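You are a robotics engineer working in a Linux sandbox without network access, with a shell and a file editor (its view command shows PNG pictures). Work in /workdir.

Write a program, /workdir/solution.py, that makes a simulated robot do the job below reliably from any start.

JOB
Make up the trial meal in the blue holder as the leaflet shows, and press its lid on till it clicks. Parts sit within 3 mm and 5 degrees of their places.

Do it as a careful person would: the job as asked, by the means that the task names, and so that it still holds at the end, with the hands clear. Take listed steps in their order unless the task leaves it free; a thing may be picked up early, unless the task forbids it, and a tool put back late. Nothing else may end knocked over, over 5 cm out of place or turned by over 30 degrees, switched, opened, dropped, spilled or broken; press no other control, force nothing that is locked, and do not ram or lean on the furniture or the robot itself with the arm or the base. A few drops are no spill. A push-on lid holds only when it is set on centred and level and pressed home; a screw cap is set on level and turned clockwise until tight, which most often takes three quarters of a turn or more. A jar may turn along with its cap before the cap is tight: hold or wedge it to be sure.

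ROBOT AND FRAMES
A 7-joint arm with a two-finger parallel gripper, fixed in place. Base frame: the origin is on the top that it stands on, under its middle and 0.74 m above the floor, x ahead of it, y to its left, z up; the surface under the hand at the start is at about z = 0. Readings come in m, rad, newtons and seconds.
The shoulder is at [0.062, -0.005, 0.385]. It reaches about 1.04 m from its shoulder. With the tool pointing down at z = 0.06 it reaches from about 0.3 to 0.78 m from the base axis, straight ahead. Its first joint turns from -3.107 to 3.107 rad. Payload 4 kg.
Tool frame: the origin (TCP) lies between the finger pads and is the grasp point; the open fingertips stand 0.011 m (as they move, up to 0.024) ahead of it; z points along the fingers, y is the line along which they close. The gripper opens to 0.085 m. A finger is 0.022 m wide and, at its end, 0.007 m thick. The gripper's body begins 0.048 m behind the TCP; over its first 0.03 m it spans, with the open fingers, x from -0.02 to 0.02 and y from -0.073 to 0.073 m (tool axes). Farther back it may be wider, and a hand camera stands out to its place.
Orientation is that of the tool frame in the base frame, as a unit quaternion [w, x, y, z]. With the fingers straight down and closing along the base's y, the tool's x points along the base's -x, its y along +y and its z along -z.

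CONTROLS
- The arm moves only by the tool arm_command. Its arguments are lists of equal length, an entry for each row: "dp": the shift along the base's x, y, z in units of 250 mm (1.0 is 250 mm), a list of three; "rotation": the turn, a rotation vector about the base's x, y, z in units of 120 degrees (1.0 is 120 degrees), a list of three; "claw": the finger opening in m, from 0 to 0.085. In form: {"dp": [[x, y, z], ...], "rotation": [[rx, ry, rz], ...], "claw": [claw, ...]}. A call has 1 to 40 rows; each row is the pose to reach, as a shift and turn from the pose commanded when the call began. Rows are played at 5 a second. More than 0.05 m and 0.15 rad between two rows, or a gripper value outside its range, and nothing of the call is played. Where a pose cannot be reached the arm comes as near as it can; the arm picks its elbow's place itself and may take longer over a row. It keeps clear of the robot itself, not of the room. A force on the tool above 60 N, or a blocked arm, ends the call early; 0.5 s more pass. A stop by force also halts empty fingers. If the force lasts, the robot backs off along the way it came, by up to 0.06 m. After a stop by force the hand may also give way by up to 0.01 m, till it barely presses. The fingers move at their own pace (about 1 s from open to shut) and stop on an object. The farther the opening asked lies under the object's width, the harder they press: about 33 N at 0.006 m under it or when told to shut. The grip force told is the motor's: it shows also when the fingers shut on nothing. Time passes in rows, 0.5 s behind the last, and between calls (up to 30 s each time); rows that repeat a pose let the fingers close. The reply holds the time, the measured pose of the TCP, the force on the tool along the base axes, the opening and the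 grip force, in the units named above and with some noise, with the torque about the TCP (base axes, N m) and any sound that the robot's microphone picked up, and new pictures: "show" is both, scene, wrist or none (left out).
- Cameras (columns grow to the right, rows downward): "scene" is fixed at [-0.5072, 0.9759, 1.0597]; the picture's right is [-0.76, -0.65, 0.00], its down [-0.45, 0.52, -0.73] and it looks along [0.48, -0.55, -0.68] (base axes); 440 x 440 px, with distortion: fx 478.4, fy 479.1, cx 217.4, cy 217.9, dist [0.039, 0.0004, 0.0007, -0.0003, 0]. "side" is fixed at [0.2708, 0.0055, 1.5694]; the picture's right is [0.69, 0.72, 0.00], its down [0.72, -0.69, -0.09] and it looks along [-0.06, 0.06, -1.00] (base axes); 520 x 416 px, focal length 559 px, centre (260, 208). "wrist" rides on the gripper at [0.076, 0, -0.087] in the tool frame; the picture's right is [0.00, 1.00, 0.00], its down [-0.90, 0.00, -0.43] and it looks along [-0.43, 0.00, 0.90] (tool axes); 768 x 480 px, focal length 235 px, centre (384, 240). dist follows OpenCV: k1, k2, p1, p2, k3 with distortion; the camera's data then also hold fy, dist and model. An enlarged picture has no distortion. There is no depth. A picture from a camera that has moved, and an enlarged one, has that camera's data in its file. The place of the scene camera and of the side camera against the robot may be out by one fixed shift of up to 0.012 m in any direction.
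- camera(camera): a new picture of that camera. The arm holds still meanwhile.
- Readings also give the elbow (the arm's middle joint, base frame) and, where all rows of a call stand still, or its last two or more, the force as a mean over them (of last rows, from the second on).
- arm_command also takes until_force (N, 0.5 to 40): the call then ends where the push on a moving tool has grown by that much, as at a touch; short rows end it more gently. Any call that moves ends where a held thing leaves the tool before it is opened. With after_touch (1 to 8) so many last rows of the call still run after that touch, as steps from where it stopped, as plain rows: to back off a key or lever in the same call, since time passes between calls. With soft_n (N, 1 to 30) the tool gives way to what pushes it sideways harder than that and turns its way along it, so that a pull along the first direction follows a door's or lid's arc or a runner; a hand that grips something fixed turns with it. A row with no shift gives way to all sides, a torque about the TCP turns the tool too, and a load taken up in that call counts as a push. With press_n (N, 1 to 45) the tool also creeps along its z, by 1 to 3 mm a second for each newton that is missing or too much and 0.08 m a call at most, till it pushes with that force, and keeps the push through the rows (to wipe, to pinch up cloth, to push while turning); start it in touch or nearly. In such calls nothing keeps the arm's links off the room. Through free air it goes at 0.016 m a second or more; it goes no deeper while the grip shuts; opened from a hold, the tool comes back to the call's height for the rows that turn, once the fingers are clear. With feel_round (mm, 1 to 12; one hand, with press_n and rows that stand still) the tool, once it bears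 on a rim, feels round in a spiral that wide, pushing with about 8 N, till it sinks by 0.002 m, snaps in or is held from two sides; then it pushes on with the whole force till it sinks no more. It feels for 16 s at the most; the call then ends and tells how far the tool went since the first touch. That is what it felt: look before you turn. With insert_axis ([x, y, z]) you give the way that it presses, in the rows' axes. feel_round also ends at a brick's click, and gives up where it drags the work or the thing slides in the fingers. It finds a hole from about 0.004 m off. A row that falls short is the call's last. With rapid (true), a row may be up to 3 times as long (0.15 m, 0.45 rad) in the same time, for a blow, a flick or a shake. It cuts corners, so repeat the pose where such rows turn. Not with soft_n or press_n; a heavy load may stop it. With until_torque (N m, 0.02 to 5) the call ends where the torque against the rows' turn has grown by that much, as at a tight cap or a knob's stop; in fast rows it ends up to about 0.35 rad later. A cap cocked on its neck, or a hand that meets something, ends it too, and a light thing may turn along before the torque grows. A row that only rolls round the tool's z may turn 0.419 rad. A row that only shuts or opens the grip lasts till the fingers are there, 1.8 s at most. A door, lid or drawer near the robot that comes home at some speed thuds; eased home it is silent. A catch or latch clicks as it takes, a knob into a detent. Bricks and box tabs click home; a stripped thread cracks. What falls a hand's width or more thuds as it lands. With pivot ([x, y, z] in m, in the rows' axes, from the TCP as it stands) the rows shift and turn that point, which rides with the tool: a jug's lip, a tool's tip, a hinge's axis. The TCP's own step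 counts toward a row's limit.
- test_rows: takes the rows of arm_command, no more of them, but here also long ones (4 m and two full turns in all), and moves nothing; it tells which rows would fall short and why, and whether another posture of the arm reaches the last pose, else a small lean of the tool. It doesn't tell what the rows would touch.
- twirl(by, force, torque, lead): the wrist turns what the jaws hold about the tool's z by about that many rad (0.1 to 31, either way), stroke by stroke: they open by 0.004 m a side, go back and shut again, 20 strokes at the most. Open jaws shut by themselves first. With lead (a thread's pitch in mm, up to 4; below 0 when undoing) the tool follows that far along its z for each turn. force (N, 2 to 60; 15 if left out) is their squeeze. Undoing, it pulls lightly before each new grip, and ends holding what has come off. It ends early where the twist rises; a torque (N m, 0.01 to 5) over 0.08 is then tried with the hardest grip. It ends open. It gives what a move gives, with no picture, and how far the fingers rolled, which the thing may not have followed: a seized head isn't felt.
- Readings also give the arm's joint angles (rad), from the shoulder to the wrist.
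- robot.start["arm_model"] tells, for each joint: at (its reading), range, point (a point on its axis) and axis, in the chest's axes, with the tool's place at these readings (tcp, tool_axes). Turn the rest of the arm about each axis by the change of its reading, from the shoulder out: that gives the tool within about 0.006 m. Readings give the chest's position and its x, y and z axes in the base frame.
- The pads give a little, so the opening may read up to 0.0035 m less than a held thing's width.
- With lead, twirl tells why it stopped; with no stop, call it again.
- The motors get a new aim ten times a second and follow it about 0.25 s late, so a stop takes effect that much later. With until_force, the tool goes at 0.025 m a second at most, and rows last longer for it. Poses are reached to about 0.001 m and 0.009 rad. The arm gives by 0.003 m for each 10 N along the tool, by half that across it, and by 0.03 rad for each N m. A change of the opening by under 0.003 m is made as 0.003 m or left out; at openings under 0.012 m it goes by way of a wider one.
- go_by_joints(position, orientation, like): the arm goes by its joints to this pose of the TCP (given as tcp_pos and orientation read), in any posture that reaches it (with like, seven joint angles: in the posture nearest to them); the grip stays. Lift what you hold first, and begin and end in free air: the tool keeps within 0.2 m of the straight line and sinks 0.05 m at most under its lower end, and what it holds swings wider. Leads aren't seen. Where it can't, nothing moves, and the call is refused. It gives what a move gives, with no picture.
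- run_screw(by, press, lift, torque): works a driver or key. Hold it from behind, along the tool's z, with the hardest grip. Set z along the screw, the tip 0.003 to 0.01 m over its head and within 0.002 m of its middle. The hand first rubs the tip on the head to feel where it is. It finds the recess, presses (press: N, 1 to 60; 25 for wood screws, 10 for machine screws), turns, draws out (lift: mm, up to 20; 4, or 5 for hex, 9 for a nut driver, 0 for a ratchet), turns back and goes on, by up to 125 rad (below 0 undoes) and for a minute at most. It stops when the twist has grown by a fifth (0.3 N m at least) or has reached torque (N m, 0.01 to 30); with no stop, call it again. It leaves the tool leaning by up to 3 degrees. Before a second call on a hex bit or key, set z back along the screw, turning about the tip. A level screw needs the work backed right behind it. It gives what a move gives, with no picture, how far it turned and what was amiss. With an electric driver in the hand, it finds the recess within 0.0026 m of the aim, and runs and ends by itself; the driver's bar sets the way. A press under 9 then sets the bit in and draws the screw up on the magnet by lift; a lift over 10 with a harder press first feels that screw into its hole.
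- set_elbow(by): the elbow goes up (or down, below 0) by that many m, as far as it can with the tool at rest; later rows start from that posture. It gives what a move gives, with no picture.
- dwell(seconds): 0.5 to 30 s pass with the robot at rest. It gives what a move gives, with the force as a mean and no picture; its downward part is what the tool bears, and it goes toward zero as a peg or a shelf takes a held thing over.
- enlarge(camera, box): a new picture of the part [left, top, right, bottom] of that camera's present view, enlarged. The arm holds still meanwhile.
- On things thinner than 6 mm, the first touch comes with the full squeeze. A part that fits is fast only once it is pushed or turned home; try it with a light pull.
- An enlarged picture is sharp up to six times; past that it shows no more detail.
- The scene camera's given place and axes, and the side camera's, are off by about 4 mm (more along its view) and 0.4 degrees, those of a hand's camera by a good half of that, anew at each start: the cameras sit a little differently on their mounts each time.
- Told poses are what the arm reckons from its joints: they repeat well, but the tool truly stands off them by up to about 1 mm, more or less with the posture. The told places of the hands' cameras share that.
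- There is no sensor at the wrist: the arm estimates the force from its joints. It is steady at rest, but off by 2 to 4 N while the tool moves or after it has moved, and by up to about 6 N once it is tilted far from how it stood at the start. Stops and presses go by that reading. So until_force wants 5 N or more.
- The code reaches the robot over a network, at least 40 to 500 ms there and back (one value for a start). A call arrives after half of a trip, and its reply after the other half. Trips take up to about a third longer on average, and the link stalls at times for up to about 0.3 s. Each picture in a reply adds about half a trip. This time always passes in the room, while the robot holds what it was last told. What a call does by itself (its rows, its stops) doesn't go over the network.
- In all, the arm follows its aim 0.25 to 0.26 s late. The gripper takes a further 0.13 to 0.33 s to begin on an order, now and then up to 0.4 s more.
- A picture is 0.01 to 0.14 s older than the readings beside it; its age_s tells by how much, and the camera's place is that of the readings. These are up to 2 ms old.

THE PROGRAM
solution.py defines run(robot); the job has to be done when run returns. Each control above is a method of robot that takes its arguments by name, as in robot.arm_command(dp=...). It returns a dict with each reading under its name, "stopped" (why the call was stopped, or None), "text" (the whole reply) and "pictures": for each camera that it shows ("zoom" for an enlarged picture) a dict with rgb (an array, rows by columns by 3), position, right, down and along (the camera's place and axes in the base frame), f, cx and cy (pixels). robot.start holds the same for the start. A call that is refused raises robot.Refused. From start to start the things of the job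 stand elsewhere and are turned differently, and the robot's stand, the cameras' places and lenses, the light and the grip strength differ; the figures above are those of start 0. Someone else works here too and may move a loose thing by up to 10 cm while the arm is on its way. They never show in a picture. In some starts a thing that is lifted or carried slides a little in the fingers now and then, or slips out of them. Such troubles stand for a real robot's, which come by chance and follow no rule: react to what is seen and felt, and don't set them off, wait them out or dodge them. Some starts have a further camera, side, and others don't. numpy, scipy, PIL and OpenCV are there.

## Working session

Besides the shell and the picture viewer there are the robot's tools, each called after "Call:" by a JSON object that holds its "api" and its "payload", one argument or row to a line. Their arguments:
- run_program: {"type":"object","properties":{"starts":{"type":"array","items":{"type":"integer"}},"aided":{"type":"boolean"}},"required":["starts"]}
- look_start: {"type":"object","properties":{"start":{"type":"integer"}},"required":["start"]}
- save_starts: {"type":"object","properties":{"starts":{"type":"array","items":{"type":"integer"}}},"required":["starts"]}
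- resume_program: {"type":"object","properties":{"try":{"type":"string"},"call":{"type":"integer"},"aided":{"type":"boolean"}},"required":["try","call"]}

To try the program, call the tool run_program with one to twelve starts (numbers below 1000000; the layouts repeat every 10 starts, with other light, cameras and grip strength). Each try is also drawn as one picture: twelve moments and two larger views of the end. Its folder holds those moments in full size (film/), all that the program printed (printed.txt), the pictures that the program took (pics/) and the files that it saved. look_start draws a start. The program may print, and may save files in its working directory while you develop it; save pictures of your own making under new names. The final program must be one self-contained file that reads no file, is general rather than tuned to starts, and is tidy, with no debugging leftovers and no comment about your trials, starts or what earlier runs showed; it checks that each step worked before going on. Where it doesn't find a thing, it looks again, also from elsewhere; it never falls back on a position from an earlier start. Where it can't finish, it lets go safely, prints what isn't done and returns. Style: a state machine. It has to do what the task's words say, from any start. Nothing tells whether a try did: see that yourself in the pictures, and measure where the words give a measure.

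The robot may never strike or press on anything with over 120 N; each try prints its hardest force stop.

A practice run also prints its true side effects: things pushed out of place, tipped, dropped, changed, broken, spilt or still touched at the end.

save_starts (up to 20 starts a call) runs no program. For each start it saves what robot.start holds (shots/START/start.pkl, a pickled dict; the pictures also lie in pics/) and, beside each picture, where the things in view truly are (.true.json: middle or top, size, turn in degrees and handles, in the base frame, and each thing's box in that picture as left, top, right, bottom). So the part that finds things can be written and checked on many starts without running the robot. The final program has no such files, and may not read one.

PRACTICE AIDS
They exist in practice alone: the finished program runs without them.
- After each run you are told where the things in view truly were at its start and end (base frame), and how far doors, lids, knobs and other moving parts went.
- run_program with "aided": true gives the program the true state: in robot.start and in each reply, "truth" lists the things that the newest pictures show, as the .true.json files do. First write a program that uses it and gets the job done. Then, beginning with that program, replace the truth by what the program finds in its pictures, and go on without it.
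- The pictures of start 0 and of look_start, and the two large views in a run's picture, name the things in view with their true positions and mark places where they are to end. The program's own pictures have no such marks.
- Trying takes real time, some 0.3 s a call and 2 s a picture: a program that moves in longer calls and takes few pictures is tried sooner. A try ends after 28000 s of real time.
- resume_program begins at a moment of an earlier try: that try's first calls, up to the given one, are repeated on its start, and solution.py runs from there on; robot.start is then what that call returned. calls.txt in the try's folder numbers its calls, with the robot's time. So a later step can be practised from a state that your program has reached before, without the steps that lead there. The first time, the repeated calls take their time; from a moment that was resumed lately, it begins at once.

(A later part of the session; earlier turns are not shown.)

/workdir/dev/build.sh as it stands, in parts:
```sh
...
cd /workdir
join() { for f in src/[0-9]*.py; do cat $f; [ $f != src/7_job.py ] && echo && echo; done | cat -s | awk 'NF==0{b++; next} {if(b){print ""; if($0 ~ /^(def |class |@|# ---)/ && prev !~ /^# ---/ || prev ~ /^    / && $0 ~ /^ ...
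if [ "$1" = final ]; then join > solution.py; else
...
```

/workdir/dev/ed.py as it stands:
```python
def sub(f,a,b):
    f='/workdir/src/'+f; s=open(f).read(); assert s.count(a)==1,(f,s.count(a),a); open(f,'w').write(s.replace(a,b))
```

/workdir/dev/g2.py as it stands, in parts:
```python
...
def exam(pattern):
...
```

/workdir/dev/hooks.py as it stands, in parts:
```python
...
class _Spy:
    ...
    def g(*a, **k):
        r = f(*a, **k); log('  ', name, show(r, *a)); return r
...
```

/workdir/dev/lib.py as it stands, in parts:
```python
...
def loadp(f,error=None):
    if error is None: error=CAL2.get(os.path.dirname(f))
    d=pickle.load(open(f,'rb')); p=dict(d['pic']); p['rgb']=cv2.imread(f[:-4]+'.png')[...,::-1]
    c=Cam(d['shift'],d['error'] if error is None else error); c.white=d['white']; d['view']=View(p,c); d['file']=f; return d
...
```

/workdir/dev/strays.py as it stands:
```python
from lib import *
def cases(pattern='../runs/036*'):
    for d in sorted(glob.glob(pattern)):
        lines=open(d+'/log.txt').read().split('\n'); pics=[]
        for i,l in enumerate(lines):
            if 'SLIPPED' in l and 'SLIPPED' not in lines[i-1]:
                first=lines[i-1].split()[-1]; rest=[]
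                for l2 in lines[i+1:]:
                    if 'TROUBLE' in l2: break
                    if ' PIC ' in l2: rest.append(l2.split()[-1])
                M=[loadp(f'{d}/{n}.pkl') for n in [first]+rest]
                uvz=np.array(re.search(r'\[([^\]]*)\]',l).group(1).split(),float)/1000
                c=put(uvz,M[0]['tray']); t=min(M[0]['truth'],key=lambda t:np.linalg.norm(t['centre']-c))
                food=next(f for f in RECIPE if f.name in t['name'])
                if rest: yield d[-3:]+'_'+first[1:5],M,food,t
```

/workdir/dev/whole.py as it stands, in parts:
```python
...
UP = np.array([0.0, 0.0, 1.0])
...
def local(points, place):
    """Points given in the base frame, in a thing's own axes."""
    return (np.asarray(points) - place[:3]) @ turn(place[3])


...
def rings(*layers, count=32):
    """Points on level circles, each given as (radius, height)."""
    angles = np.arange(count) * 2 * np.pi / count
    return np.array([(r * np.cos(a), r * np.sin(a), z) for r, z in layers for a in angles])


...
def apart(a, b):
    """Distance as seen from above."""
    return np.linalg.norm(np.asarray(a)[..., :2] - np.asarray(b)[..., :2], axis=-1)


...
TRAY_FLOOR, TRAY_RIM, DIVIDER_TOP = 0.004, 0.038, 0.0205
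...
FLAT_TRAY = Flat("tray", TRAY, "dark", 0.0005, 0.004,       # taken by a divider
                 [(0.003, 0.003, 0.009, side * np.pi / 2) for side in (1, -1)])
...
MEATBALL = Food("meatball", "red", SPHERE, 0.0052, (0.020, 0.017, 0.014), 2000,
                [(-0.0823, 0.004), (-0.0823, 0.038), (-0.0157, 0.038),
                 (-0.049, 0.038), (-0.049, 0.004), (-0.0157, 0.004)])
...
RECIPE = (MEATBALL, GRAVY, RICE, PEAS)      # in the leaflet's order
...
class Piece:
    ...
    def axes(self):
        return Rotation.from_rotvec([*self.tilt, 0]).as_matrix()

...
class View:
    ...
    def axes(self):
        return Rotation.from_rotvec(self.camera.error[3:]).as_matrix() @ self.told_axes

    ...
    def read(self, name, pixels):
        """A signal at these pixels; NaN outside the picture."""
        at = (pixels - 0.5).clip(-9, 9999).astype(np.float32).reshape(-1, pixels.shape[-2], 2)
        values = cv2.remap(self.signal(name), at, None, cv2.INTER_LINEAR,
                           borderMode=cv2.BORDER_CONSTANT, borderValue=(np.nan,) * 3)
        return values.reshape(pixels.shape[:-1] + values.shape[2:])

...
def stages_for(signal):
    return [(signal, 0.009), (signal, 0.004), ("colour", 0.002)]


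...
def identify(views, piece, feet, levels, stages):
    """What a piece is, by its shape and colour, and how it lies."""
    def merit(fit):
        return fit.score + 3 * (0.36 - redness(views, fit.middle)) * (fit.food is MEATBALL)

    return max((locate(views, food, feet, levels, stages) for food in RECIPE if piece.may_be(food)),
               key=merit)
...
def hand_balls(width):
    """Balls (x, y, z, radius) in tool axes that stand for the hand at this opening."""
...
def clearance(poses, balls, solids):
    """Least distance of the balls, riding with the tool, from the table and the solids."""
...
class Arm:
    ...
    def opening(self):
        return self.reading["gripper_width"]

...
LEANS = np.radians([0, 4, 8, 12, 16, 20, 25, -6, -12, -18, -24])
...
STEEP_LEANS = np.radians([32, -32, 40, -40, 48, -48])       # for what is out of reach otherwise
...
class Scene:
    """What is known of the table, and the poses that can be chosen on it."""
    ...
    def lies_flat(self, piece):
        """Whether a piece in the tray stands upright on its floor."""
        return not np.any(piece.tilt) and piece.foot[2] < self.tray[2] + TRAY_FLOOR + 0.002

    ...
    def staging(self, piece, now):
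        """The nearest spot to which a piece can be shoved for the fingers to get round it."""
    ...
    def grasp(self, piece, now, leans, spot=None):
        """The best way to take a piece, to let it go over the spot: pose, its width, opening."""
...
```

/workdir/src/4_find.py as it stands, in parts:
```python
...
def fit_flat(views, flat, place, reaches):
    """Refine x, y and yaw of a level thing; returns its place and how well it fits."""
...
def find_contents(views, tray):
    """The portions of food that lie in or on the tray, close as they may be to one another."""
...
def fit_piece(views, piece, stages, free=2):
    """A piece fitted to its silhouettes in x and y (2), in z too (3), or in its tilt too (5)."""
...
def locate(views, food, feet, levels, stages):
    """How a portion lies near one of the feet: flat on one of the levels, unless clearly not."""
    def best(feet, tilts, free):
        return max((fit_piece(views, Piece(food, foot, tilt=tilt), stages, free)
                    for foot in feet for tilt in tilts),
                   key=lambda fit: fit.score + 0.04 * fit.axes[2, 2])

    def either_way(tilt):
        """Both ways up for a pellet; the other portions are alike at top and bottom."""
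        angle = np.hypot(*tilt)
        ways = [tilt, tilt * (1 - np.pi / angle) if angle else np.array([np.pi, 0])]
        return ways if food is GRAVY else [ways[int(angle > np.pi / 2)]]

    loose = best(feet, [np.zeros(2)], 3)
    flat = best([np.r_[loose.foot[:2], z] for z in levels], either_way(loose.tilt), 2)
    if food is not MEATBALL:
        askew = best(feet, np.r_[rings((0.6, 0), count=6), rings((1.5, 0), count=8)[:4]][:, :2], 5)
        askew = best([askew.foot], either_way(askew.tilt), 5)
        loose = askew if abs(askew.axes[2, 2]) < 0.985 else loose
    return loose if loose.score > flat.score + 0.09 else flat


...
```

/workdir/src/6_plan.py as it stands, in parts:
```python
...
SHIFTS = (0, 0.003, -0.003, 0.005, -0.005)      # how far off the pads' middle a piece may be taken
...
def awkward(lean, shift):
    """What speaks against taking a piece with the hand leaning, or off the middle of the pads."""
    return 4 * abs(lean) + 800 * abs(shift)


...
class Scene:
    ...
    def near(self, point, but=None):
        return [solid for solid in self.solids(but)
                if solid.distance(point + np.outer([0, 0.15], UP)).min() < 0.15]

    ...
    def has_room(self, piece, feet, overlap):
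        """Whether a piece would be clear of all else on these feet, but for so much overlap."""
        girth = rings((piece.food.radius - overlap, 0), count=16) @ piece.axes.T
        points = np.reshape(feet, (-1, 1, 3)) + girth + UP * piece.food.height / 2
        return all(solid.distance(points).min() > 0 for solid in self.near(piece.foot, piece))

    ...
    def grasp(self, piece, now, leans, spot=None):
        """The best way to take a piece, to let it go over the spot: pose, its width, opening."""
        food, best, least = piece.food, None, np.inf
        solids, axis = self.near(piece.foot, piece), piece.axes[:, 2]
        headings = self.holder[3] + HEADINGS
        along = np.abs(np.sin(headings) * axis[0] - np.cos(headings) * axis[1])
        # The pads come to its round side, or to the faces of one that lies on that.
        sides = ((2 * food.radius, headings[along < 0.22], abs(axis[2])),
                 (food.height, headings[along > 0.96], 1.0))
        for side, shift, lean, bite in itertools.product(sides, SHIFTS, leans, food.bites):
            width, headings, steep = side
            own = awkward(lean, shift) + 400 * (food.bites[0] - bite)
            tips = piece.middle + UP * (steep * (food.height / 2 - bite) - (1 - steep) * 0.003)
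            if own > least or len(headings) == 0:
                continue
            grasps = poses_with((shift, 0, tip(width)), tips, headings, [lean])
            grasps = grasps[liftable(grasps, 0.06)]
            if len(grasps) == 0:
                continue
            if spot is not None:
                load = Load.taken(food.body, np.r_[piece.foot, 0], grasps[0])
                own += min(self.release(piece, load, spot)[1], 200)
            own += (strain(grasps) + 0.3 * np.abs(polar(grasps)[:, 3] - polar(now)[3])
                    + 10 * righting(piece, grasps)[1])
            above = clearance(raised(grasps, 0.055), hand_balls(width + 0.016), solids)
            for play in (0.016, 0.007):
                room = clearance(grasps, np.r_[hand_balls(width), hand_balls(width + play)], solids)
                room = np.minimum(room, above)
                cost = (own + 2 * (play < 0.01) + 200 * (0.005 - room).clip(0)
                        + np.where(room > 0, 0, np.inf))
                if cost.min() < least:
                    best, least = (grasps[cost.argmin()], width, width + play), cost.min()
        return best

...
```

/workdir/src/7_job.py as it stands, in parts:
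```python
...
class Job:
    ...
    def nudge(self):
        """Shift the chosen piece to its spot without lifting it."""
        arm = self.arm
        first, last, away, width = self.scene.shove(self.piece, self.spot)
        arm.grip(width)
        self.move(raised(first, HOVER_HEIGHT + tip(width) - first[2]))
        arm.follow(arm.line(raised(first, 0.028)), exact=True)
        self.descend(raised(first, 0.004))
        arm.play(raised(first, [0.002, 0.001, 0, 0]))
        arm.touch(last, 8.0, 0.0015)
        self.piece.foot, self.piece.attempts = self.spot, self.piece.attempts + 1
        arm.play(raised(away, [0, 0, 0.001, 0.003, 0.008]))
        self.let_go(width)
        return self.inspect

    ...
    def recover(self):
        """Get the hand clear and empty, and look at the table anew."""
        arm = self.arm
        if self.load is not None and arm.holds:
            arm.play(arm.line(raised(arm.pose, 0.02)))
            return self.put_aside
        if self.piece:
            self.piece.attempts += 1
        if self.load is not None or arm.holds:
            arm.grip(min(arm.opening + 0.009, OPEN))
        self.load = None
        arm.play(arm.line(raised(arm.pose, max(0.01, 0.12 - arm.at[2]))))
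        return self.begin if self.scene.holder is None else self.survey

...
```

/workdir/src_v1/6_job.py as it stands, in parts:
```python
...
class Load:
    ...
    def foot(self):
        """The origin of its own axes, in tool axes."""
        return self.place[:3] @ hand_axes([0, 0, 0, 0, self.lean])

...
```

```bash
cd /workdir/dev; python3 - <<'E'
from ed import sub
sub('4_find.py', '''    return loose if loose.score > flat.score + 0.09 else flat
''', '''    lifted = loose.foot[2] > flat.foot[2] + 0.0035
    return loose if loose.score > flat.score + (0.03 if lifted else 0.09) else flat
''')
sub('6_plan.py', '''        sides = ((2 * food.radius, headings[along < 0.22], abs(axis[2])),
                 (food.height, headings[along > 0.96], 1.0))
        for side, shift, lean, bite in itertools.product(sides, SHIFTS, leans, food.bites):
            width, headings, steep = side
            own = awkward(lean, shift) + 400 * (food.bites[0] - bite)
            tips = piece.middle + UP * (steep * (food.height / 2 - bite) - (1 - steep) * 0.003)
''', '''        sides = ((2 * food.radius, headings[along < 0.22], food.height / 2, abs(axis[2])),
                 (food.height, headings[along > 0.96], food.radius - 0.002, 1.0))
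        for side, shift, lean, bite in itertools.product(sides, SHIFTS, leans, food.bites):
            width, headings, top, steep = side
            own = awkward(lean, shift) + 400 * (food.bites[0] - bite)
            tips = piece.middle + UP * (steep * (top - bite) - (1 - steep) * 0.003)
''')
E
cat > g3.py <<'E'
from lib import *
R={}
for i,d in enumerate(sorted(glob.glob('../runs/037*')+glob.glob('../runs/036*')+glob.glob('../runs/031*'))):
    if i%2!=int(sys.argv[1]): continue
    for f in sorted(glob.glob(d+'/p*_inspect.pkl'))[::2]:
        m=loadp(f); v=m['view']; tray=fit_flat([v],FLAT_TRAY,m['tray'],(0.005,0.002))[0]
        T=[t for t in m['truth'] if any(fd.name in t['name'] for fd in RECIPE) and (np.abs(local(np.array(t['centre']),tray)[:2])<[0.115,0.071]).all()]
        used=[]
        for p in find_contents([v],tray):
            t=min([t for t in T if any(fd.name in t['name'] and fd.signal==p.food.signal for fd in RECIPE)],key=lambda t:apart(t['centre'],p.foot),default=None)
            if t is None or apart(t['centre'],p.foot)>0.015: print('FALSE',f,p.food.name,p.score); continue
            used.append(t); p.food=next(fd for fd in RECIPE if fd.name in t['name']); p.foot[2]=tray[2]+TRAY_FLOOR
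            r=fit_piece([v],p,[(p.food.on_black,0.005),('colour',0.0025)])
            tt=0 if p.food is MEATBALL else min(t['tilt'],180-t['tilt'])
            R.setdefault((p.food.name,'flat' if tt<6 and t['centre'][2]<0.0135+p.food.height/2+.001 else 'stray'),[]).append(r.score)
        for t in T:
            if not any(t is u for u in used): print('MISSED',f,t['name'],t['tilt'],t['centre'])
for k,v in sorted(R.items()): print(k,len(v),np.percentile(v,[0,1,5,25,50,75,100]).round(2))
E
python3 g3.py 0 > /tmp/g0 2>&1 & sleep 2; python3 g3.py 1 > /tmp/g1 2>&1; wait; cat /tmp/g0 /tmp/g1
```

```text
MISSED ../runs/036_start101/p0466_inspect.pkl frozen meatball 9 [0.371, -0.02, 0.028]
MISSED ../runs/036_start101/p0466_inspect.pkl frozen meatball 0 [0.349, -0.043, 0.027]
MISSED ../runs/036_start101/p0506_inspect.pkl frozen meatball 9 [0.371, -0.02, 0.028]
MISSED ../runs/036_start101/p0506_inspect.pkl frozen meatball 0 [0.349, -0.043, 0.027]
MISSED ../runs/036_start101/p0566_inspect.pkl gravy pellet 0 [0.341, 0.056, 0.021]
MISSED ../runs/036_start101/p0591_inspect.pkl gravy pellet 0 [0.341, 0.055, 0.021]
MISSED ../runs/036_start101/p0624_inspect.pkl gravy pellet 0 [0.341, 0.056, 0.021]
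MISSED ../runs/036_start101/p0719_inspect.pkl frozen meatball 0 [0.378, 0.026, 0.027]
MISSED ../runs/036_start101/p0719_inspect.pkl gravy pellet 2 [0.341, 0.057, 0.022]
MISSED ../runs/036_start101/p0795_inspect.pkl frozen meatball 43 [0.376, 0.027, 0.028]
MISSED ../runs/036_start101/p0795_inspect.pkl gravy pellet 0 [0.341, 0.058, 0.021]
MISSED ../runs/036_start101/p0865_inspect.pkl frozen meatball 45 [0.374, 0.024, 0.027]
MISSED ../runs/036_start101/p0865_inspect.pkl gravy pellet 0 [0.341, 0.058, 0.021]
MISSED ../runs/036_start105/p0487_inspect.pkl gravy pellet 180 [0.39, 0.101, 0.022]
MISSED ../runs/036_start105/p0571_inspect.pkl frozen meatball 0 [0.396, 0.051, 0.027]
MISSED ../runs/036_start105/p0571_inspect.pkl frozen meatball 105 [0.422, 0.026, 0.026]
MISSED ../runs/036_start105/p0571_inspect.pkl gravy pellet 180 [0.39, 0.101, 0.022]
MISSED ../runs/036_start105/p0617_inspect.pkl frozen meatball 0 [0.396, 0.051, 0.027]
MISSED ../runs/036_start105/p0617_inspect.pkl frozen meatball 105 [0.422, 0.026, 0.026]
MISSED ../runs/036_start105/p0651_inspect.pkl frozen meatball 0 [0.403, 0.057, 0.027]
MISSED ../runs/036_start105/p0675_inspect.pkl frozen meatball 0 [0.403, 0.057, 0.027]
('gravy pellet', 'flat') 164 [0.47 0.52 0.6  0.76 0.81 0.88 0.98]
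('gravy pellet', 'stray') 21 [0.53 0.53 0.53 0.58 0.62 0.69 0.72]
('meatball', 'flat') 604 [0.57 0.67 0.75 0.82 0.88 0.91 0.99]
('pea portion', 'flat') 34 [0.52 0.52 0.54 0.67 0.72 0.75 0.82]
('pea portion', 'stray') 7 [0.43 0.44 0.48 0.58 0.63 0.66 0.7 ]
('rice portion', 'flat') 51 [0.78 0.79 0.82 0.9  0.93 0.99 1.  ]
('rice portion', 'stray') 12 [0.4  0.41 0.43 0.46 0.52 0.57 0.71]
MISSED ../runs/036_start102/p0386_inspect.pkl frozen meatball 0 [0.277, 0.25, 0.027]
MISSED ../runs/036_start102/p0436_inspect.pkl frozen meatball 0 [0.278, 0.25, 0.027]
MISSED ../runs/036_start102/p0505_inspect.pkl frozen meatball 0 [0.281, 0.25, 0.027]
MISSED ../runs/036_start102/p0580_inspect.pkl frozen meatball 0 [0.281, 0.25, 0.027]
MISSED ../runs/036_start102/p0649_inspect.pkl frozen meatball 0 [0.281, 0.25, 0.027]
MISSED ../runs/036_start102/p0715_inspect.pkl frozen meatball 0 [0.281, 0.25, 0.027]
MISSED ../runs/036_start102/p0786_inspect.pkl frozen meatball 0 [0.281, 0.25, 0.027]
MISSED ../runs/036_start102/p0878_inspect.pkl frozen meatball 0 [0.281, 0.25, 0.027]
MISSED ../runs/036_start102/p0878_inspect.pkl gravy pellet 0 [0.205, 0.217, 0.022]
MISSED ../runs/036_start102/p0903_inspect.pkl frozen meatball 0 [0.281, 0.25, 0.027]
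MISSED ../runs/036_start102/p0903_inspect.pkl gravy pellet 0 [0.205, 0.217, 0.022]
MISSED ../runs/036_start102/p0930_inspect.pkl frozen meatball 0 [0.281, 0.25, 0.027]
MISSED ../runs/036_start102/p0930_inspect.pkl gravy pellet 0 [0.205, 0.217, 0.022]
MISSED ../runs/036_start102/p0959_inspect.pkl frozen meatball 0 [0.281, 0.25, 0.027]
MISSED ../runs/036_start102/p0959_inspect.pkl gravy pellet 0 [0.205, 0.217, 0.022]
MISSED ../runs/036_start104/p0446_inspect.pkl frozen meatball 0 [0.279, 0.2, 0.027]
MISSED ../runs/036_start104/p0516_inspect.pkl frozen meatball 1 [0.244, 0.199, 0.027]
MISSED ../runs/036_start104/p0516_inspect.pkl frozen meatball 0 [0.279, 0.2, 0.027]
MISSED ../runs/036_start104/p0516_inspect.pkl gravy pellet 0 [0.206, 0.167, 0.021]
MISSED ../runs/036_start104/p0573_inspect.pkl frozen meatball 0 [0.279, 0.2, 0.027]
MISSED ../runs/036_start104/p0648_inspect.pkl frozen meatball 0 [0.279, 0.2, 0.027]
MISSED ../runs/037_start115/p0666_inspect.pkl rice portion 0 [0.341, 0.039, 0.024]
('gravy pellet', 'flat') 134 [0.58 0.62 0.71 0.78 0.83 0.88 1.  ]
('gravy pellet', 'stray') 30 [0.26 0.28 0.36 0.57 0.59 0.66 0.77]
('meatball', 'flat') 538 [0.57 0.66 0.74 0.82 0.87 0.9  0.99]
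('pea portion', 'flat') 34 [0.61 0.61 0.62 0.67 0.73 0.78 0.82]
('pea portion', 'stray') 11 [0.49 0.49 0.49 0.51 0.57 0.71 0.77]
('rice portion', 'flat') 52 [0.82 0.82 0.83 0.9  0.98 1.   1.  ]
('rice portion', 'stray') 13 [0.5  0.5  0.5  0.51 0.52 0.53 0.59]
```

```bash
cd /workdir/dev; cat > g4.py <<'E'
from g2 import *
seen=set()
for i,(name,M,food,t) in enumerate(exam(sys.argv[2])):
    key=(name[:3],t['name'],tuple(np.round(np.array(t['centre'])*300)))
    if key in seen: continue
    seen.add(key)
    if len(seen)%2!=int(sys.argv[1]): continue
    m=M[-1]; views=[x['view'] for x in M]; v=views[0]; tray=m['tray']; floor=tray[2]+TRAY_FLOOR
    sc=Scene(m['holder'],m['leaflet'],tray,m['lid']); sc.inside=find_contents([v],tray)
    for p in sc.inside:
        tt=min([q for q in m['truth'] if any(fd.name in q['name'] and fd.signal==p.food.signal for fd in RECIPE)],key=lambda q:apart(q['centre'],p.foot)); p.food=next(fd for fd in RECIPE if fd.name in tt['name'])
        p.foot[2]=floor; p.foot=fit_piece([v],p,[(p.food.on_black,0.005),('colour',0.0025)]).foot
    p=min(sc.inside,key=lambda p:apart(p.foot,m['foot']))
    sight=v.eye-p.middle; feet=p.foot+np.outer([0.002,0.016,0.03],sight/sight[2])
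    f=identify(views,p,feet,p.foot[2:],stages_for(p.food.on_black)); p.food,p.foot,p.tilt=f.food,f.foot,f.tilt
    t1=time.time(); g=sc.grasp(p,m['pose'],np.r_[LEANS,STEEP_LEANS]); s=f"{name} {t['name'][:6]} {t['tilt']} -> {p.food.name[:5]} uv {(local(p.middle,tray)*1000).round()} tilt {np.degrees(np.hypot(*p.tilt)):.0f} {f.score:.2f} err {((p.middle-t['centre'])*1000).round()} flat {sc.lies_flat(p)} "
    if g: s+=f"grasp lean {np.degrees(g[0][4]):.0f} w {g[1]*1000:.0f} open {g[2]*1000:.0f}"
    elif not sc.lies_flat(p):
        st=sc.staging(p,m['pose']); s+=f"NO GRASP staging {None if st is None else (local(st,tray)*1000).round()}"
    print(s,f'{time.time()-t1:.0f}s',flush=True)
E
(python3 g4.py 0 '../runs/037*' > /tmp/g0 2>&1; python3 f10.py 0 TS >> /tmp/g0 2>&1) & sleep 2; python3 g4.py 1 '../runs/037*' > /tmp/g1 2>&1;  python3 f10.py 1 TS >> /tmp/g1 2>&1; wait; cat /tmp/g0 /tmp/g1 | cut -c1-160
```

```text
110_0146 frozen 105 -> meatb uv [-52.  22.  19.] tilt 0 0.87 err [ 0. -0.  1.] flat True grasp lean 0 w 30 open 46 0s
110_0488 gravy  94 -> gravy uv [-54. -30.  17.] tilt 95 0.94 err [ 1. -0. -1.] flat False NO GRASP staging [-54. -20.   8.] 28s
110_0828 gravy  94 -> gravy uv [-45. -30.  18.] tilt 94 0.98 err [ 1. -0. -0.] flat False NO GRASP staging [-54. -25.   8.] 23s
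110_0909 gravy  94 -> gravy uv [-45. -29.  18.] tilt 93 0.91 err [0. 0. 0.] flat False NO GRASP staging [-54. -24.   9.] 22s
111_0394 gravy  180 -> gravy uv [42.  9. 13.] tilt 180 0.95 err [-1. -1. -1.] flat False grasp lean 25 w 30 open 46 2s
111_0669 pea po 133 -> pea p uv [81. 37. 22.] tilt 68 0.74 err [ 0. -0.  0.] flat False NO GRASP staging [81. 17. 11.] 9s
114_0456 rice p 20 -> rice  uv [-17. -17.  41.] tilt 19 0.99 err [ 0. -0. -1.] flat False grasp lean 12 w 47 open 63 0s
114_0488 gravy  0 -> gravy uv [-15. -36.  13.] tilt 0 0.86 err [-0. -0. -1.] flat True  1s
114_0547 rice p 9 -> rice  uv [-11.  39.  47.] tilt 0 0.88 err [-0. -0. -1.] flat False grasp lean 4 w 47 open 63 0s
115_0147 frozen 105 -> meatb uv [ 28. -41.  19.] tilt 0 0.89 err [-0. -0.  0.] flat True  1s
115_0195 frozen 105 -> meatb uv [ 29. -35.  19.] tilt 0 0.91 err [-1.  1.  1.] flat True  1s
115_0668 pea po 0 -> pea p uv [ 39. -33.  40.] tilt 0 0.83 err [-0. -0.  1.] flat False grasp lean 4 w 31 open 47 0s
Tt46p0405 rice  tilt 0 z 0.012 -> rice  tilt 0 score 0.64 [-1.  0.  0.] 
T103p0543 pea p tilt 26 z 0.016 -> pea p tilt 22 score 0.87 [ 1.  1. -1.] 
T105p0346 gravy tilt 151 z 0.014 -> gravy tilt 27 score 0.94 [1. 1. 3.] WRONG
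S100_0399* pea p tilt 90 z 0.028 -> pea p tilt 90 score 0.85 [ 0.  0. -1.] 
S100_0503* pea p tilt 0 z 0.057 -> pea p tilt 0 score 0.83 [ 0.  0. -1.] 
S101_0641* pea p tilt 135 z 0.059 -> pea p tilt 46 score 0.85 [ 1. -0.  0.] 
S102_0293* gravy tilt 12 z 0.054 -> gravy tilt 12 score 0.94 [1. 1. 0.] 
S102_0839* pea p tilt 17 z 0.046 -> pea p tilt 18 score 0.86 [ 0.  1. -0.] 
S103_0501* rice  tilt 55 z 0.043 -> rice  tilt 56 score 0.89 [ 0. -0. -1.] 
S104_0478* rice  tilt 16 z 0.048 -> rice  tilt 16 score 0.97 [0. 1. 0.] 
S105_0237* gravy tilt 94 z 0.026 -> gravy tilt 93 score 0.98 [-0. -0. -0.] 
S105_0501* pea p tilt 47 z 0.046 -> pea p tilt 52 score 0.85 [ 0.  0. -0.] 
S106_0326* gravy tilt 94 z 0.026 -> gravy tilt 93 score 0.98 [ 0. -0.  0.] 
Tmeatball 57 [[0.06, 0.78, 2.63], [0.85, 0.96, 1.0]]
Tgravy pellet 33 [[0.03, 0.66, 1.22], [0.84, 0.95, 1.0]]
Trice portion 22 [[0.17, 0.45, 1.24], [0.88, 0.96, 1.0]]
Tpea portion 27 [[0.2, 0.98, 1.47], [0.85, 0.89, 0.94]]
Srice portion 1 [[0.51, 0.51, 0.51], [0.74, 0.74, 0.74]]
Smeatball 3 [[0.66, 1.65, 1.71], [0.74, 0.78, 0.84]]
110_0119 frozen 32 -> meatb uv [20. -1. 19.] tilt 0 0.86 err [-0.  0. -1.] flat True grasp lean -6 w 30 open 46 0s
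110_0262 frozen 1 -> meatb uv [-54.  31.  19.] tilt 0 0.93 err [-0.  0.  0.] flat True  2s
110_0809 gravy  94 -> gravy uv [-50. -30.  18.] tilt 94 0.99 err [ 0.  0. -0.] flat False NO GRASP staging [-45. -21.   8.] 32s
110_0849 gravy  94 -> gravy uv [-50. -28.  18.] tilt 86 0.94 err [ 1. -1. -0.] flat False NO GRASP staging [-45. -31.   8.] 18s
110_0972 gravy  94 -> gravy uv [-50. -27.  19.] tilt 86 0.89 err [1. 0. 1.] flat False NO GRASP staging [-45. -30.   9.] 21s
111_0483 gravy  180 -> gravy uv [26. -2. 13.] tilt 180 0.93 err [ 0. -1. -1.] flat False grasp lean -32 w 30 open 46 2s
114_0188 frozen 45 -> meatb uv [-67. -40.  19.] tilt 0 0.89 err [-1.  0.  0.] flat True  2s
114_0480 gravy  0 -> gravy uv [-49. -36.  13.] tilt 0 0.87 err [-0. -0. -1.] flat True  2s
114_0496 frozen 0 -> meatb uv [-16.   4.  19.] tilt 0 0.90 err [-0. -0.  0.] flat True  1s
114_0571 frozen 0 -> meatb uv [-16.  37.  19.] tilt 0 0.90 err [-0.  0.  0.] flat True  2s
115_0171 frozen 105 -> meatb uv [ 28. -35.  19.] tilt 0 0.91 err [-1.  1.  1.] flat True  2s
115_0345 frozen 45 -> meatb uv [39. -5. 19.] tilt 0 0.95 err [ 0. -0.  0.] flat True grasp lean 0 w 30 open 46 0s
115_0691 rice p 0 -> rice  uv [ 30. -27.  16.] tilt 0 0.92 err [ 0. -0.  0.] flat True  3s
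Tt53p0335 pea p tilt 26 z 0.016 -> pea p tilt 31 score 0.90 [ 1.  0. -0.] 
S100_0451* pea p tilt 12 z 0.05 -> pea p tilt 11 score 0.85 [ 0.  0. -1.] 
S101_0427* rice  tilt 9 z 0.056 -> rice  tilt 0 score 0.83 [-0. -1. -0.] 
S101_0880* pea p tilt 54 z 0.047 -> pea p tilt 58 score 0.81 [ 1. -1. -0.] 
S102_0348* rice  tilt 90 z 0.035 -> rice  tilt 89 score 0.97 [ 0.  1. -1.] 
S103_0408* gravy tilt 0 z 0.022 -> gravy tilt 0 score 0.87 [-1. -0. -1.] 
S104_0397* gravy tilt 46 z 0.045 -> gravy tilt 48 score 0.98 [ 0.  0. -0.] 
S104_0589* rice  tilt 42 z 0.035 -> rice  tilt 43 score 0.97 [ 0. -1. -0.] 
S105_0431* rice  tilt 15 z 0.048 -> rice  tilt 15 score 0.99 [-0. -0.  0.] 
S105_0431  gravy tilt 0 z 0.022 -> gravy tilt 0 score 0.70 [-1. -0. -1.] 
S106_0270* gravy tilt 94 z 0.026 -> gravy tilt 94 score 0.95 [-1. -0.  0.] 
S106_0431* gravy tilt 94 z 0.026 -> gravy tilt 94 score 0.94 [-0. -0. -0.] 
Tmeatball 56 [[0.08, 0.63, 1.69], [0.86, 0.98, 1.0]]
Tgravy pellet 36 [[0.1, 0.49, 1.12], [0.84, 0.96, 1.0]]
Trice portion 19 [[0.13, 0.41, 1.26], [0.89, 0.95, 1.0]]
Tpea portion 25 [[0.2, 0.75, 1.33], [0.83, 0.89, 0.93]]
Srice portion 1 [[0.29, 0.29, 0.29], [0.81, 0.81, 0.81]]
Smeatball 7 [[0.39, 0.61, 1.6], [0.71, 0.79, 0.89]]
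```

```bash
cd /workdir/dev; python3 - <<'E'
from ed import sub
sub('6_plan.py', '''        girth = rings((piece.food.radius - overlap, 0), count=16) @ piece.axes.T
        points = np.reshape(feet, (-1, 1, 3)) + girth + UP * piece.food.height / 2
''', '''        radius, half = piece.food.radius, piece.food.height / 2
        ends = {side * (half - overlap) * np.hypot(*piece.axes[:2, 2]) for side in (1, -1)}
        girth = rings(*[(radius - overlap, end) for end in ends], count=16) @ piece.axes.T
        points = np.reshape(feet, (-1, 1, 3)) + girth + UP * half
''')
sub('6_plan.py', '''        """The best way to take a piece, to let it go over the spot: pose, its width, opening."""
        food, best, least = piece.food, None, np.inf
''', '''        """The best way to take a piece, to let it go over the spot: pose, its width, opening.

        The more often a piece has been in the way, the closer the fingers may pass other things.
        """
        food, best, least = piece.food, None, np.inf
        needed = -0.0015 * min(piece.attempts, 2) * (piece in self.inside)
''')
sub('6_plan.py', '''                cost = (own + 2 * (play < 0.01) + 200 * (0.005 - room).clip(0)
                        + np.where(room > 0, 0, np.inf))
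''', '''                cost = (own + 2 * (play < 0.01) + 200 * (0.005 - room).clip(0)
                        + np.where(room > needed, 9000 * (-room).clip(0), np.inf))
''')
s=open('g4.py').read()
s=s.replace("    elif not sc.lies_flat(p):\n        st=sc.staging(p,m['pose']); s+=f\"NO GRASP staging {None if st is None else (local(st,tray)*1000).round()}\"","""    else:
        for p.attempts in (1,2):
            g=sc.grasp(p,m['pose'],np.r_[LEANS,STEEP_LEANS])
            if g: s+=f"BOLD{p.attempts} lean {np.degrees(g[0][4]):.0f} w {g[1]*1000:.0f} room {1000*clearance(g[0],hand_balls(g[2]),sc.near(p.foot,p)):.1f}"; break""")
s=s.replace("f=identify(views,p,feet,p.foot[2:],stages_for(p.food.on_black))","f=identify(views,p,feet,p.foot[2:],stages_for(p.food.on_black))")
open('g4.py','w').write(s)
E
(python3 g4.py 0 '../runs/037*' > /tmp/g0 2>&1) & sleep 2; python3 g4.py 1 '../runs/037*' > /tmp/g1 2>&1; wait; cat /tmp/g0 /tmp/g1 | grep -v "grasp lean"| cut -c1-160
```

```text
110_0488 gravy  94 -> gravy uv [-54. -30.  17.] tilt 95 0.94 err [ 1. -0. -1.] flat False  6s
110_0828 gravy  94 -> gravy uv [-45. -30.  18.] tilt 94 0.98 err [ 1. -0. -0.] flat False BOLD2 lean 0 w 19 room -2.9 7s
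110_0909 gravy  94 -> gravy uv [-45. -29.  18.] tilt 93 0.91 err [0. 0. 0.] flat False BOLD2 lean 0 w 19 room -2.6 6s
111_0669 pea po 133 -> pea p uv [81. 37. 22.] tilt 68 0.74 err [ 0. -0.  0.] flat False  3s
114_0488 gravy  0 -> gravy uv [-15. -36.  13.] tilt 0 0.86 err [-0. -0. -1.] flat True  4s
115_0147 frozen 105 -> meatb uv [ 28. -41.  19.] tilt 0 0.89 err [-0. -0.  0.] flat True BOLD1 lean 0 w 30 room -0.6 3s
115_0195 frozen 105 -> meatb uv [ 29. -35.  19.] tilt 0 0.91 err [-1.  1.  1.] flat True BOLD1 lean 0 w 30 room -0.6 2s
110_0262 frozen 1 -> meatb uv [-54.  31.  19.] tilt 0 0.93 err [-0.  0.  0.] flat True BOLD2 lean 16 w 30 room -2.6 4s
110_0809 gravy  94 -> gravy uv [-50. -30.  18.] tilt 94 0.99 err [ 0.  0. -0.] flat False BOLD2 lean 0 w 19 room -3.0 6s
110_0849 gravy  94 -> gravy uv [-50. -28.  18.] tilt 86 0.94 err [ 1. -1. -0.] flat False BOLD2 lean 0 w 19 room -3.0 6s
110_0972 gravy  94 -> gravy uv [-50. -27.  19.] tilt 86 0.89 err [1. 0. 1.] flat False BOLD2 lean 25 w 19 room -2.6 6s
114_0188 frozen 45 -> meatb uv [-67. -40.  19.] tilt 0 0.89 err [-1.  0.  0.] flat True BOLD2 lean -12 w 30 room -2.2 3s
114_0480 gravy  0 -> gravy uv [-49. -36.  13.] tilt 0 0.87 err [-0. -0. -1.] flat True  4s
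114_0496 frozen 0 -> meatb uv [-16.   4.  19.] tilt 0 0.90 err [-0. -0.  0.] flat True BOLD1 lean 32 w 30 room -1.2 4s
114_0571 frozen 0 -> meatb uv [-16.  37.  19.] tilt 0 0.90 err [-0.  0.  0.] flat True  5s
115_0171 frozen 105 -> meatb uv [ 28. -35.  19.] tilt 0 0.91 err [-1.  1.  1.] flat True BOLD1 lean 0 w 30 room -0.6 2s
115_0691 rice p 0 -> rice  uv [ 30. -27.  16.] tilt 0 0.92 err [ 0. -0.  0.] flat True BOLD2 lean 0 w 47 room -0.2 6s
```

```bash
cd /workdir/dev; python3 - <<'E'
from ed import sub
sub('6_plan.py', "min(piece.attempts, 2) *", "min(piece.attempts, 3) *")
sub('7_job.py', '''        self.piece.foot, self.piece.attempts = self.spot, self.piece.attempts + 1
''', '''        self.piece.attempts += 1
        self.scene.inside.append(replace(self.piece, foot=self.spot))   # it is in one of two places
''')
E
cd ..; dev/build.sh dev/stress1.py
```

```text
2056 solution.py
```

Call:
{"api": "run_program", "payload": {
  "starts": [110,112,113,116,117,118],
  "aided": true
}}

```text
start 110: the program ran to its end; ended at 1452 s after 678 calls; force stops 0; side effects: none; picture: runs/038_start110/film.png
truly, at the start (base frame, m): four-part tray middle [0.199, 0.423, 0.019], turned 1.0 degrees; frozen meatball middle [0.106, 0.678, 0.025], turned 57.0 degrees; frozen meatball middle [0.127, 0.619, 0.025], turned 115.0 degrees; frozen meatball middle [0.354, 0.442, 0.015], turned -57.0 degrees; frozen meatball middle [0.418, 0.423, 0.015], turned 11.0 degrees; frozen meatball middle [0.011, 0.453, 0.015], turned 4.0 degrees; frozen meatball middle [0.509, 0.543, 0.015], turned -48.0 degrees; gravy pellet middle [0.472, -0.136, 0.01], turned -159.0 degrees; gravy pellet middle [0.43, -0.189, 0.01], turned 180.0 degrees; gravy pellet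 middle [0.313, -0.138, 0.02], turned 14.0 degrees; rice portion middle [0.341, -0.268, 0.02], turned -29.0 degrees; rice portion middle [0.057, -0.2, 0.012], turned -4.0 degrees; pea portion middle [0.173, -0.313, 0.011], turned 148.0 degrees; pea portion middle [0.455, -0.242, 0.011], turned -39.0 degrees; pea portion middle [0.222, -0.198, 0.021], turned 121.0 degrees; clear lid middle [0.3, -0.02, 0.013], turned 0.0 degrees
truly, at the end (base frame, m): four-part tray middle [0.24, 0.201, 0.027], turned -90.0 degrees; frozen meatball middle [0.279, 0.282, 0.026], turned -74.0 degrees; frozen meatball middle [0.279, 0.216, 0.027], turned 27.0 degrees; frozen meatball middle [0.243, 0.249, 0.027], turned -68.0 degrees; frozen meatball middle [0.28, 0.249, 0.027], turned 55.0 degrees; frozen meatball middle [0.244, 0.215, 0.027], turned -40.0 degrees; frozen meatball middle [0.244, 0.282, 0.027], turned -4.0 degrees; gravy pellet middle [0.204, 0.249, 0.022], turned -143.0 degrees; gravy pellet middle [0.204, 0.216, 0.022], turned -153.0 degrees; gravy pellet middle [0.204, 0.282, 0.022], turned 43.0 degrees; rice portion middle [0.268, 0.169, 0.024], turned -3.0 degrees; rice portion middle [0.214, 0.169, 0.024], turned 85.0 degrees; pea portion middle [0.277, 0.12, 0.023], turned -41.0 degrees; pea portion middle [0.24, 0.113, 0.028], turned 2.0 degrees; pea portion middle [0.203, 0.119, 0.023], turned -111.0 degrees; clear lid middle [0.3, -0.02, 0.013], turned 0.0 degrees
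place_food: SIMULATED slip
looking for the rice portion
place_food: SIMULATED slip
place_food: SIMULATED slip
Not done: a pea portion lies 7.5 mm off; the lid is not pressed home.

start 112: the program ran to its end; ended at 1883 s after 862 calls; force stops 0; side effects: none; picture: runs/038_start112/film.png
truly, at the start (base frame, m): four-part tray middle [0.286, 0.446, 0.019], turned 178.0 degrees; frozen meatball middle [0.232, 0.649, 0.025], turned 173.0 degrees; frozen meatball middle [0.016, 0.365, 0.015], turned 79.0 degrees; frozen meatball middle [0.292, 0.761, 0.015], turned 179.0 degrees; frozen meatball middle [0.385, 0.564, 0.025], turned -144.0 degrees; frozen meatball middle [0.069, 0.685, 0.015], turned -170.0 degrees; frozen meatball middle [0.098, 0.362, 0.015], turned -135.0 degrees; gravy pellet middle [0.391, -0.15, 0.02], turned 131.0 degrees; gravy pellet middle [0.242, -0.145, 0.02], turned 177.0 degrees; gravy pellet middle [0.49, -0.171, 0.01], turned 18.0 degrees; rice portion middle [0.39, -0.252, 0.022], turned -135.0 degrees; rice portion middle [0.182, -0.162, 0.022], turned -23.0 degrees; pea portion middle [0.206, -0.347, 0.011], turned 173.0 degrees; pea portion middle [0.066, -0.181, 0.011], turned 144.0 degrees; pea portion middle [0.25, -0.289, 0.011], turned 35.0 degrees; clear lid middle [0.292, -0.039, 0.013], turned -3.0 degrees
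truly, at the end (base frame, m): four-part tray middle [0.241, 0.2, 0.027], turned -90.0 degrees; frozen meatball middle [0.245, 0.215, 0.027], turned 146.0 degrees; frozen meatball middle [0.244, 0.249, 0.026], turned 137.0 degrees; frozen meatball middle [0.246, 0.283, 0.027], turned -165.0 degrees; frozen meatball middle [0.279, 0.215, 0.027], turned 155.0 degrees; frozen meatball middle [0.28, 0.282, 0.027], turned 108.0 degrees; frozen meatball middle [0.278, 0.249, 0.027], turned -158.0 degrees; gravy pellet middle [0.205, 0.282, 0.021], turned 152.0 degrees; gravy pellet middle [0.205, 0.215, 0.021], turned -117.0 degrees; gravy pellet middle [0.204, 0.249, 0.021], turned 46.0 degrees; rice portion middle [0.268, 0.168, 0.024], turned -75.0 degrees; rice portion middle [0.213, 0.17, 0.024], turned 50.0 degrees; pea portion middle [0.241, 0.12, 0.023], turned -55.0 degrees; pea portion middle [0.204, 0.119, 0.023], turned -59.0 degrees; pea portion middle [0.276, 0.119, 0.023], turned -168.0 degrees; clear lid middle [0.241, 0.2, 0.052], turned 90.0 degrees
fetch_tray: the tray does not show where it was
place_food: SIMULATED slip
place_food: SIMULATED slip
inspect: out of reach
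place_food: SIMULATED slip
survey: out of reach
The meal is made up and closed.

start 113: the program ran to its end; ended at 663 s after 318 calls; force stops 0; side effects: none; picture: runs/038_start113/film.png
truly, at the start (base frame, m): four-part tray middle [0.314, 0.426, 0.019], turned -178.0 degrees; frozen meatball middle [0.362, 0.616, 0.025], turned -109.0 degrees; frozen meatball middle [0.328, 0.565, 0.025], turned 165.0 degrees; frozen meatball middle [0.164, 0.724, 0.015], turned 70.0 degrees; frozen meatball middle [0.383, 0.554, 0.025], turned -142.0 degrees; frozen meatball middle [0.537, 0.52, 0.015], turned 56.0 degrees; frozen meatball middle [0.273, 0.711, 0.015], turned -142.0 degrees; gravy pellet middle [0.164, -0.224, 0.02], turned 167.0 degrees; gravy pellet middle [0.408, -0.165, 0.01], turned -128.0 degrees; gravy pellet middle [0.46, -0.281, 0.01], turned -118.0 degrees; rice portion middle [0.233, -0.158, 0.022], turned -144.0 degrees; rice portion middle [0.052, -0.25, 0.022], turned 5.0 degrees; pea portion middle [0.18, -0.308, 0.016], turned -177.0 degrees; pea portion middle [0.364, 0.157, 0.011], turned 157.0 degrees; pea portion middle [0.236, 0.238, 0.019], turned 0.0 degrees; clear lid middle [0.305, -0.032, 0.013], turned -1.0 degrees
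truly, at the end (base frame, m): four-part tray middle [0.239, 0.2, 0.027], turned -90.0 degrees; frozen meatball middle [0.277, 0.249, 0.027], turned -88.0 degrees; frozen meatball middle [0.244, 0.217, 0.027], turned 152.0 degrees; frozen meatball middle [0.278, 0.282, 0.027], turned -29.0 degrees; frozen meatball middle [0.244, 0.249, 0.027], turned -158.0 degrees; frozen meatball middle [0.278, 0.215, 0.027], turned -36.0 degrees; frozen meatball middle [0.243, 0.281, 0.027], turned -127.0 degrees; gravy pellet middle [0.111, 0.265, 0.01], turned -80.0 degrees; gravy pellet middle [0.408, -0.165, 0.01], turned -128.0 degrees; gravy pellet middle [0.46, -0.281, 0.01], turned -118.0 degrees; rice portion middle [0.233, -0.157, 0.022], turned -144.0 degrees; rice portion middle [0.052, -0.25, 0.022], turned 5.0 degrees; pea portion middle [0.18, -0.308, 0.016], turned -177.0 degrees; pea portion middle [0.364, 0.157, 0.011], turned 157.0 degrees; pea portion middle [0.37, 0.23, 0.011], turned -30.0 degrees; clear lid middle [0.305, -0.032, 0.013], turned -1.0 degrees
place_food: SIMULATED slip
put_aside: out of reach
put_aside: out of reach
put_aside: out of reach
put_aside: out of reach
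put_aside: out of reach
put_aside: out of reach
put_aside: out of reach
put_aside: out of reach
put_aside: out of reach
put_aside: out of reach
put_aside: out of reach
put_aside: out of reach
put_aside: out of reach
put_aside: out of reach
put_aside: out of reach
put_aside: out of reach
put_aside: out of reach
put_aside: out of reach
put_aside: out of reach
put_aside: out of reach
put_aside: out of reach
put_aside: out of reach
put_aside: out of reach
put_aside: out of reach
put_aside: out of reach
put_aside: out of reach
put_aside: out of reach
put_aside: out of reach
put_aside: out of reach
Not done: a gravy pellet is missing; a gravy pellet is missing; a gravy pellet is missing; a rice portion is missing; a rice portion is missing; a pea portion is missing; a pea portion is missing; a pea portion is missing; the lid is not pressed home.

start 116: the program ran to its end; ended at 1584 s after 747 calls; force stops 0; side effects: none; picture: runs/038_start116/film.png
truly, at the start (base frame, m): four-part tray middle [0.517, 0.199, 0.019], turned 134.0 degrees; frozen meatball middle [0.742, 0.204, 0.025], turned -42.0 degrees; frozen meatball middle [0.455, 0.395, 0.015], turned 60.0 degrees; frozen meatball middle [0.624, 0.404, 0.025], turned -93.0 degrees; frozen meatball middle [0.626, 0.274, 0.025], turned -157.0 degrees; frozen meatball middle [0.788, 0.401, 0.015], turned -121.0 degrees; frozen meatball middle [0.677, 0.139, 0.015], turned -107.0 degrees; gravy pellet middle [0.229, -0.425, 0.01], turned 157.0 degrees; gravy pellet middle [0.186, -0.35, 0.02], turned -18.0 degrees; gravy pellet middle [0.29, -0.401, 0.01], turned 82.0 degrees; rice portion middle [-0.015, -0.309, 0.012], turned -82.0 degrees; rice portion middle [0.077, -0.159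, 0.022], turned -65.0 degrees; pea portion middle [0.044, -0.242, 0.021], turned 39.0 degrees; pea portion middle [0.436, -0.097, 0.011], turned 23.0 degrees; pea portion middle [0.233, -0.302, 0.021], turned 70.0 degrees; clear lid middle [0.287, -0.164, 0.013], turned -39.0 degrees
truly, at the end (base frame, m): four-part tray middle [0.381, 0.042, 0.027], turned -135.0 degrees; frozen meatball middle [0.466, 0.073, 0.027], turned -112.0 degrees; frozen meatball middle [0.396, 0.05, 0.027], turned 15.0 degrees; frozen meatball middle [0.42, 0.026, 0.027], turned -167.0 degrees; frozen meatball middle [0.419, 0.074, 0.027], turned -174.0 degrees; frozen meatball middle [0.441, 0.098, 0.027], turned -105.0 degrees; frozen meatball middle [0.443, 0.05, 0.027], turned -74.0 degrees; gravy pellet middle [0.391, 0.102, 0.021], turned 159.0 degrees; gravy pellet middle [0.414, 0.125, 0.021], turned 18.0 degrees; gravy pellet middle [0.367, 0.078, 0.021], turned 90.0 degrees; rice portion middle [0.38, 0.0, 0.024], turned 13.0 degrees; rice portion middle [0.341, 0.039, 0.024], turned -3.0 degrees; pea portion middle [0.299, 0.009, 0.023], turned -162.0 degrees; pea portion middle [0.325, -0.015, 0.023], turned -111.0 degrees; pea portion middle [0.352, -0.042, 0.023], turned 176.0 degrees; clear lid middle [0.381, 0.042, 0.052], turned 45.0 degrees
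place_food: SIMULATED slip
place_food: SIMULATED slip
place_food: stopped in row 9: the held thing left the tool; the commanded pose is now the measured one
place_food: SIMULATED slip
press_lid: stopped in row 4: the held thing left the tool; the commanded pose is now the measured one
The meal is made up and closed.

start 117: the program ran to its end; ended at 1554 s after 761 calls; force stops 0; side effects: none; picture: runs/038_start117/film.png
truly, at the start (base frame, m): four-part tray middle [0.506, 0.099, 0.019], turned 131.0 degrees; frozen meatball middle [0.669, 0.188, 0.025], turned -25.0 degrees; frozen meatball middle [0.334, 0.177, 0.015], turned -89.0 degrees; frozen meatball middle [0.656, 0.408, 0.015], turned 153.0 degrees; frozen meatball middle [0.591, 0.198, 0.025], turned -88.0 degrees; frozen meatball middle [0.697, 0.338, 0.015], turned -96.0 degrees; frozen meatball middle [0.728, -0.046, 0.015], turned -5.0 degrees; gravy pellet middle [-0.097, -0.152, 0.01], turned -111.0 degrees; gravy pellet middle [0.172, -0.371, 0.02], turned 22.0 degrees; gravy pellet middle [0.043, -0.253, 0.02], turned -145.0 degrees; rice portion middle [0.253, -0.497, 0.012], turned -90.0 degrees; rice portion middle [0.176, -0.554, 0.012], turned 14.0 degrees; pea portion middle [0.299, -0.388, 0.011], turned -165.0 degrees; pea portion middle [0.195, -0.452, 0.011], turned 112.0 degrees; pea portion middle [-0.085, -0.407, 0.011], turned -160.0 degrees; clear lid middle [0.176, -0.212, 0.013], turned -43.0 degrees
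truly, at the end (base frame, m): four-part tray middle [0.31, -0.029, 0.027], turned -135.0 degrees; frozen meatball middle [0.373, -0.022, 0.027], turned 10.0 degrees; frozen meatball middle [0.347, 0.003, 0.027], turned -116.0 degrees; frozen meatball middle [0.371, 0.026, 0.027], turned 153.0 degrees; frozen meatball middle [0.325, -0.021, 0.027], turned -108.0 degrees; frozen meatball middle [0.395, 0.003, 0.027], turned -161.0 degrees; frozen meatball middle [0.348, -0.045, 0.027], turned -112.0 degrees; gravy pellet middle [0.342, 0.054, 0.021], turned -34.0 degrees; gravy pellet middle [0.319, 0.031, 0.021], turned 54.0 degrees; gravy pellet middle [0.297, 0.008, 0.021], turned -23.0 degrees; rice portion middle [0.309, -0.069, 0.024], turned -73.0 degrees; rice portion middle [0.27, -0.031, 0.024], turned 169.0 degrees; pea portion middle [0.254, -0.084, 0.023], turned -61.0 degrees; pea portion middle [0.228, -0.06, 0.023], turned -143.0 degrees; pea portion middle [0.282, -0.112, 0.023], turned 21.0 degrees; clear lid middle [0.31, -0.029, 0.052], turned 45.0 degrees
place_food: SIMULATED slip
place_food: SIMULATED slip
place_food: SIMULATED slip
The meal is made up and closed.

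start 118: the program ran to its end; ended at 1737 s after 808 calls; force stops 0; side effects: none; picture: runs/038_start118/film.png
truly, at the start (base frame, m): four-part tray middle [0.28, 0.376, 0.019], turned -179.0 degrees; frozen meatball middle [0.505, 0.663, 0.015], turned -156.0 degrees; frozen meatball middle [0.503, 0.466, 0.015], turned -142.0 degrees; frozen meatball middle [0.411, 0.486, 0.025], turned -13.0 degrees; frozen meatball middle [0.251, 0.51, 0.025], turned 50.0 degrees; frozen meatball middle [0.076, 0.288, 0.015], turned -37.0 degrees; frozen meatball middle [0.193, 0.529, 0.015], turned -118.0 degrees; gravy pellet middle [0.343, -0.349, 0.01], turned 150.0 degrees; gravy pellet middle [0.248, -0.335, 0.01], turned -173.0 degrees; gravy pellet middle [0.249, -0.27, 0.02], turned -14.0 degrees; rice portion middle [0.458, -0.302, 0.012], turned -170.0 degrees; rice portion middle [0.114, -0.345, 0.012], turned -52.0 degrees; pea portion middle [0.276, -0.21, 0.021], turned 53.0 degrees; pea portion middle [0.509, -0.164, 0.011], turned 55.0 degrees; pea portion middle [0.381, 0.126, 0.011], turned -133.0 degrees; clear lid middle [0.291, -0.067, 0.013], turned -4.0 degrees
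truly, at the end (base frame, m): four-part tray middle [0.24, 0.15, 0.027], turned -90.0 degrees; frozen meatball middle [0.244, 0.232, 0.027], turned 87.0 degrees; frozen meatball middle [0.278, 0.232, 0.027], turned 140.0 degrees; frozen meatball middle [0.279, 0.199, 0.027], turned 22.0 degrees; frozen meatball middle [0.244, 0.166, 0.027], turned 18.0 degrees; frozen meatball middle [0.278, 0.166, 0.027], turned -105.0 degrees; frozen meatball middle [0.244, 0.199, 0.027], turned -147.0 degrees; gravy pellet middle [0.203, 0.199, 0.022], turned -151.0 degrees; gravy pellet middle [0.204, 0.165, 0.022], turned -100.0 degrees; gravy pellet middle [0.204, 0.232, 0.022], turned 27.0 degrees; rice portion middle [0.267, 0.119, 0.024], turned -126.0 degrees; rice portion middle [0.213, 0.119, 0.024], turned 117.0 degrees; pea portion middle [0.375, 0.21, 0.016], turned -120.0 degrees; pea portion middle [0.509, -0.164, 0.011], turned 55.0 degrees; pea portion middle [0.381, 0.124, 0.011], turned -132.0 degrees; clear lid middle [0.291, -0.07, 0.012], turned -4.0 degrees
inspect: out of reach
place_food: SIMULATED slip
inspect: out of reach
place_food: SIMULATED slip
place_food: SIMULATED slip
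fetch_food: stopped in row 6: the held thing left the tool; the commanded pose is now the measured one
survey: out of reach
survey: out of reach
survey: out of reach
survey: out of reach
survey: out of reach
survey: out of reach
survey: out of reach
survey: out of reach
survey: out of reach
survey: out of reach
survey: out of reach
survey: out of reach
survey: out of reach
survey: out of reach
survey: out of reach
survey: out of reach
survey: out of reach
survey: out of reach
survey: out of reach
survey: out of reach
survey: out of reach
survey: out of reach
survey: out of reach
survey: out of reach
Not done: a pea portion is missing; a pea portion is missing; a pea portion is missing; the lid is not pressed home.
```

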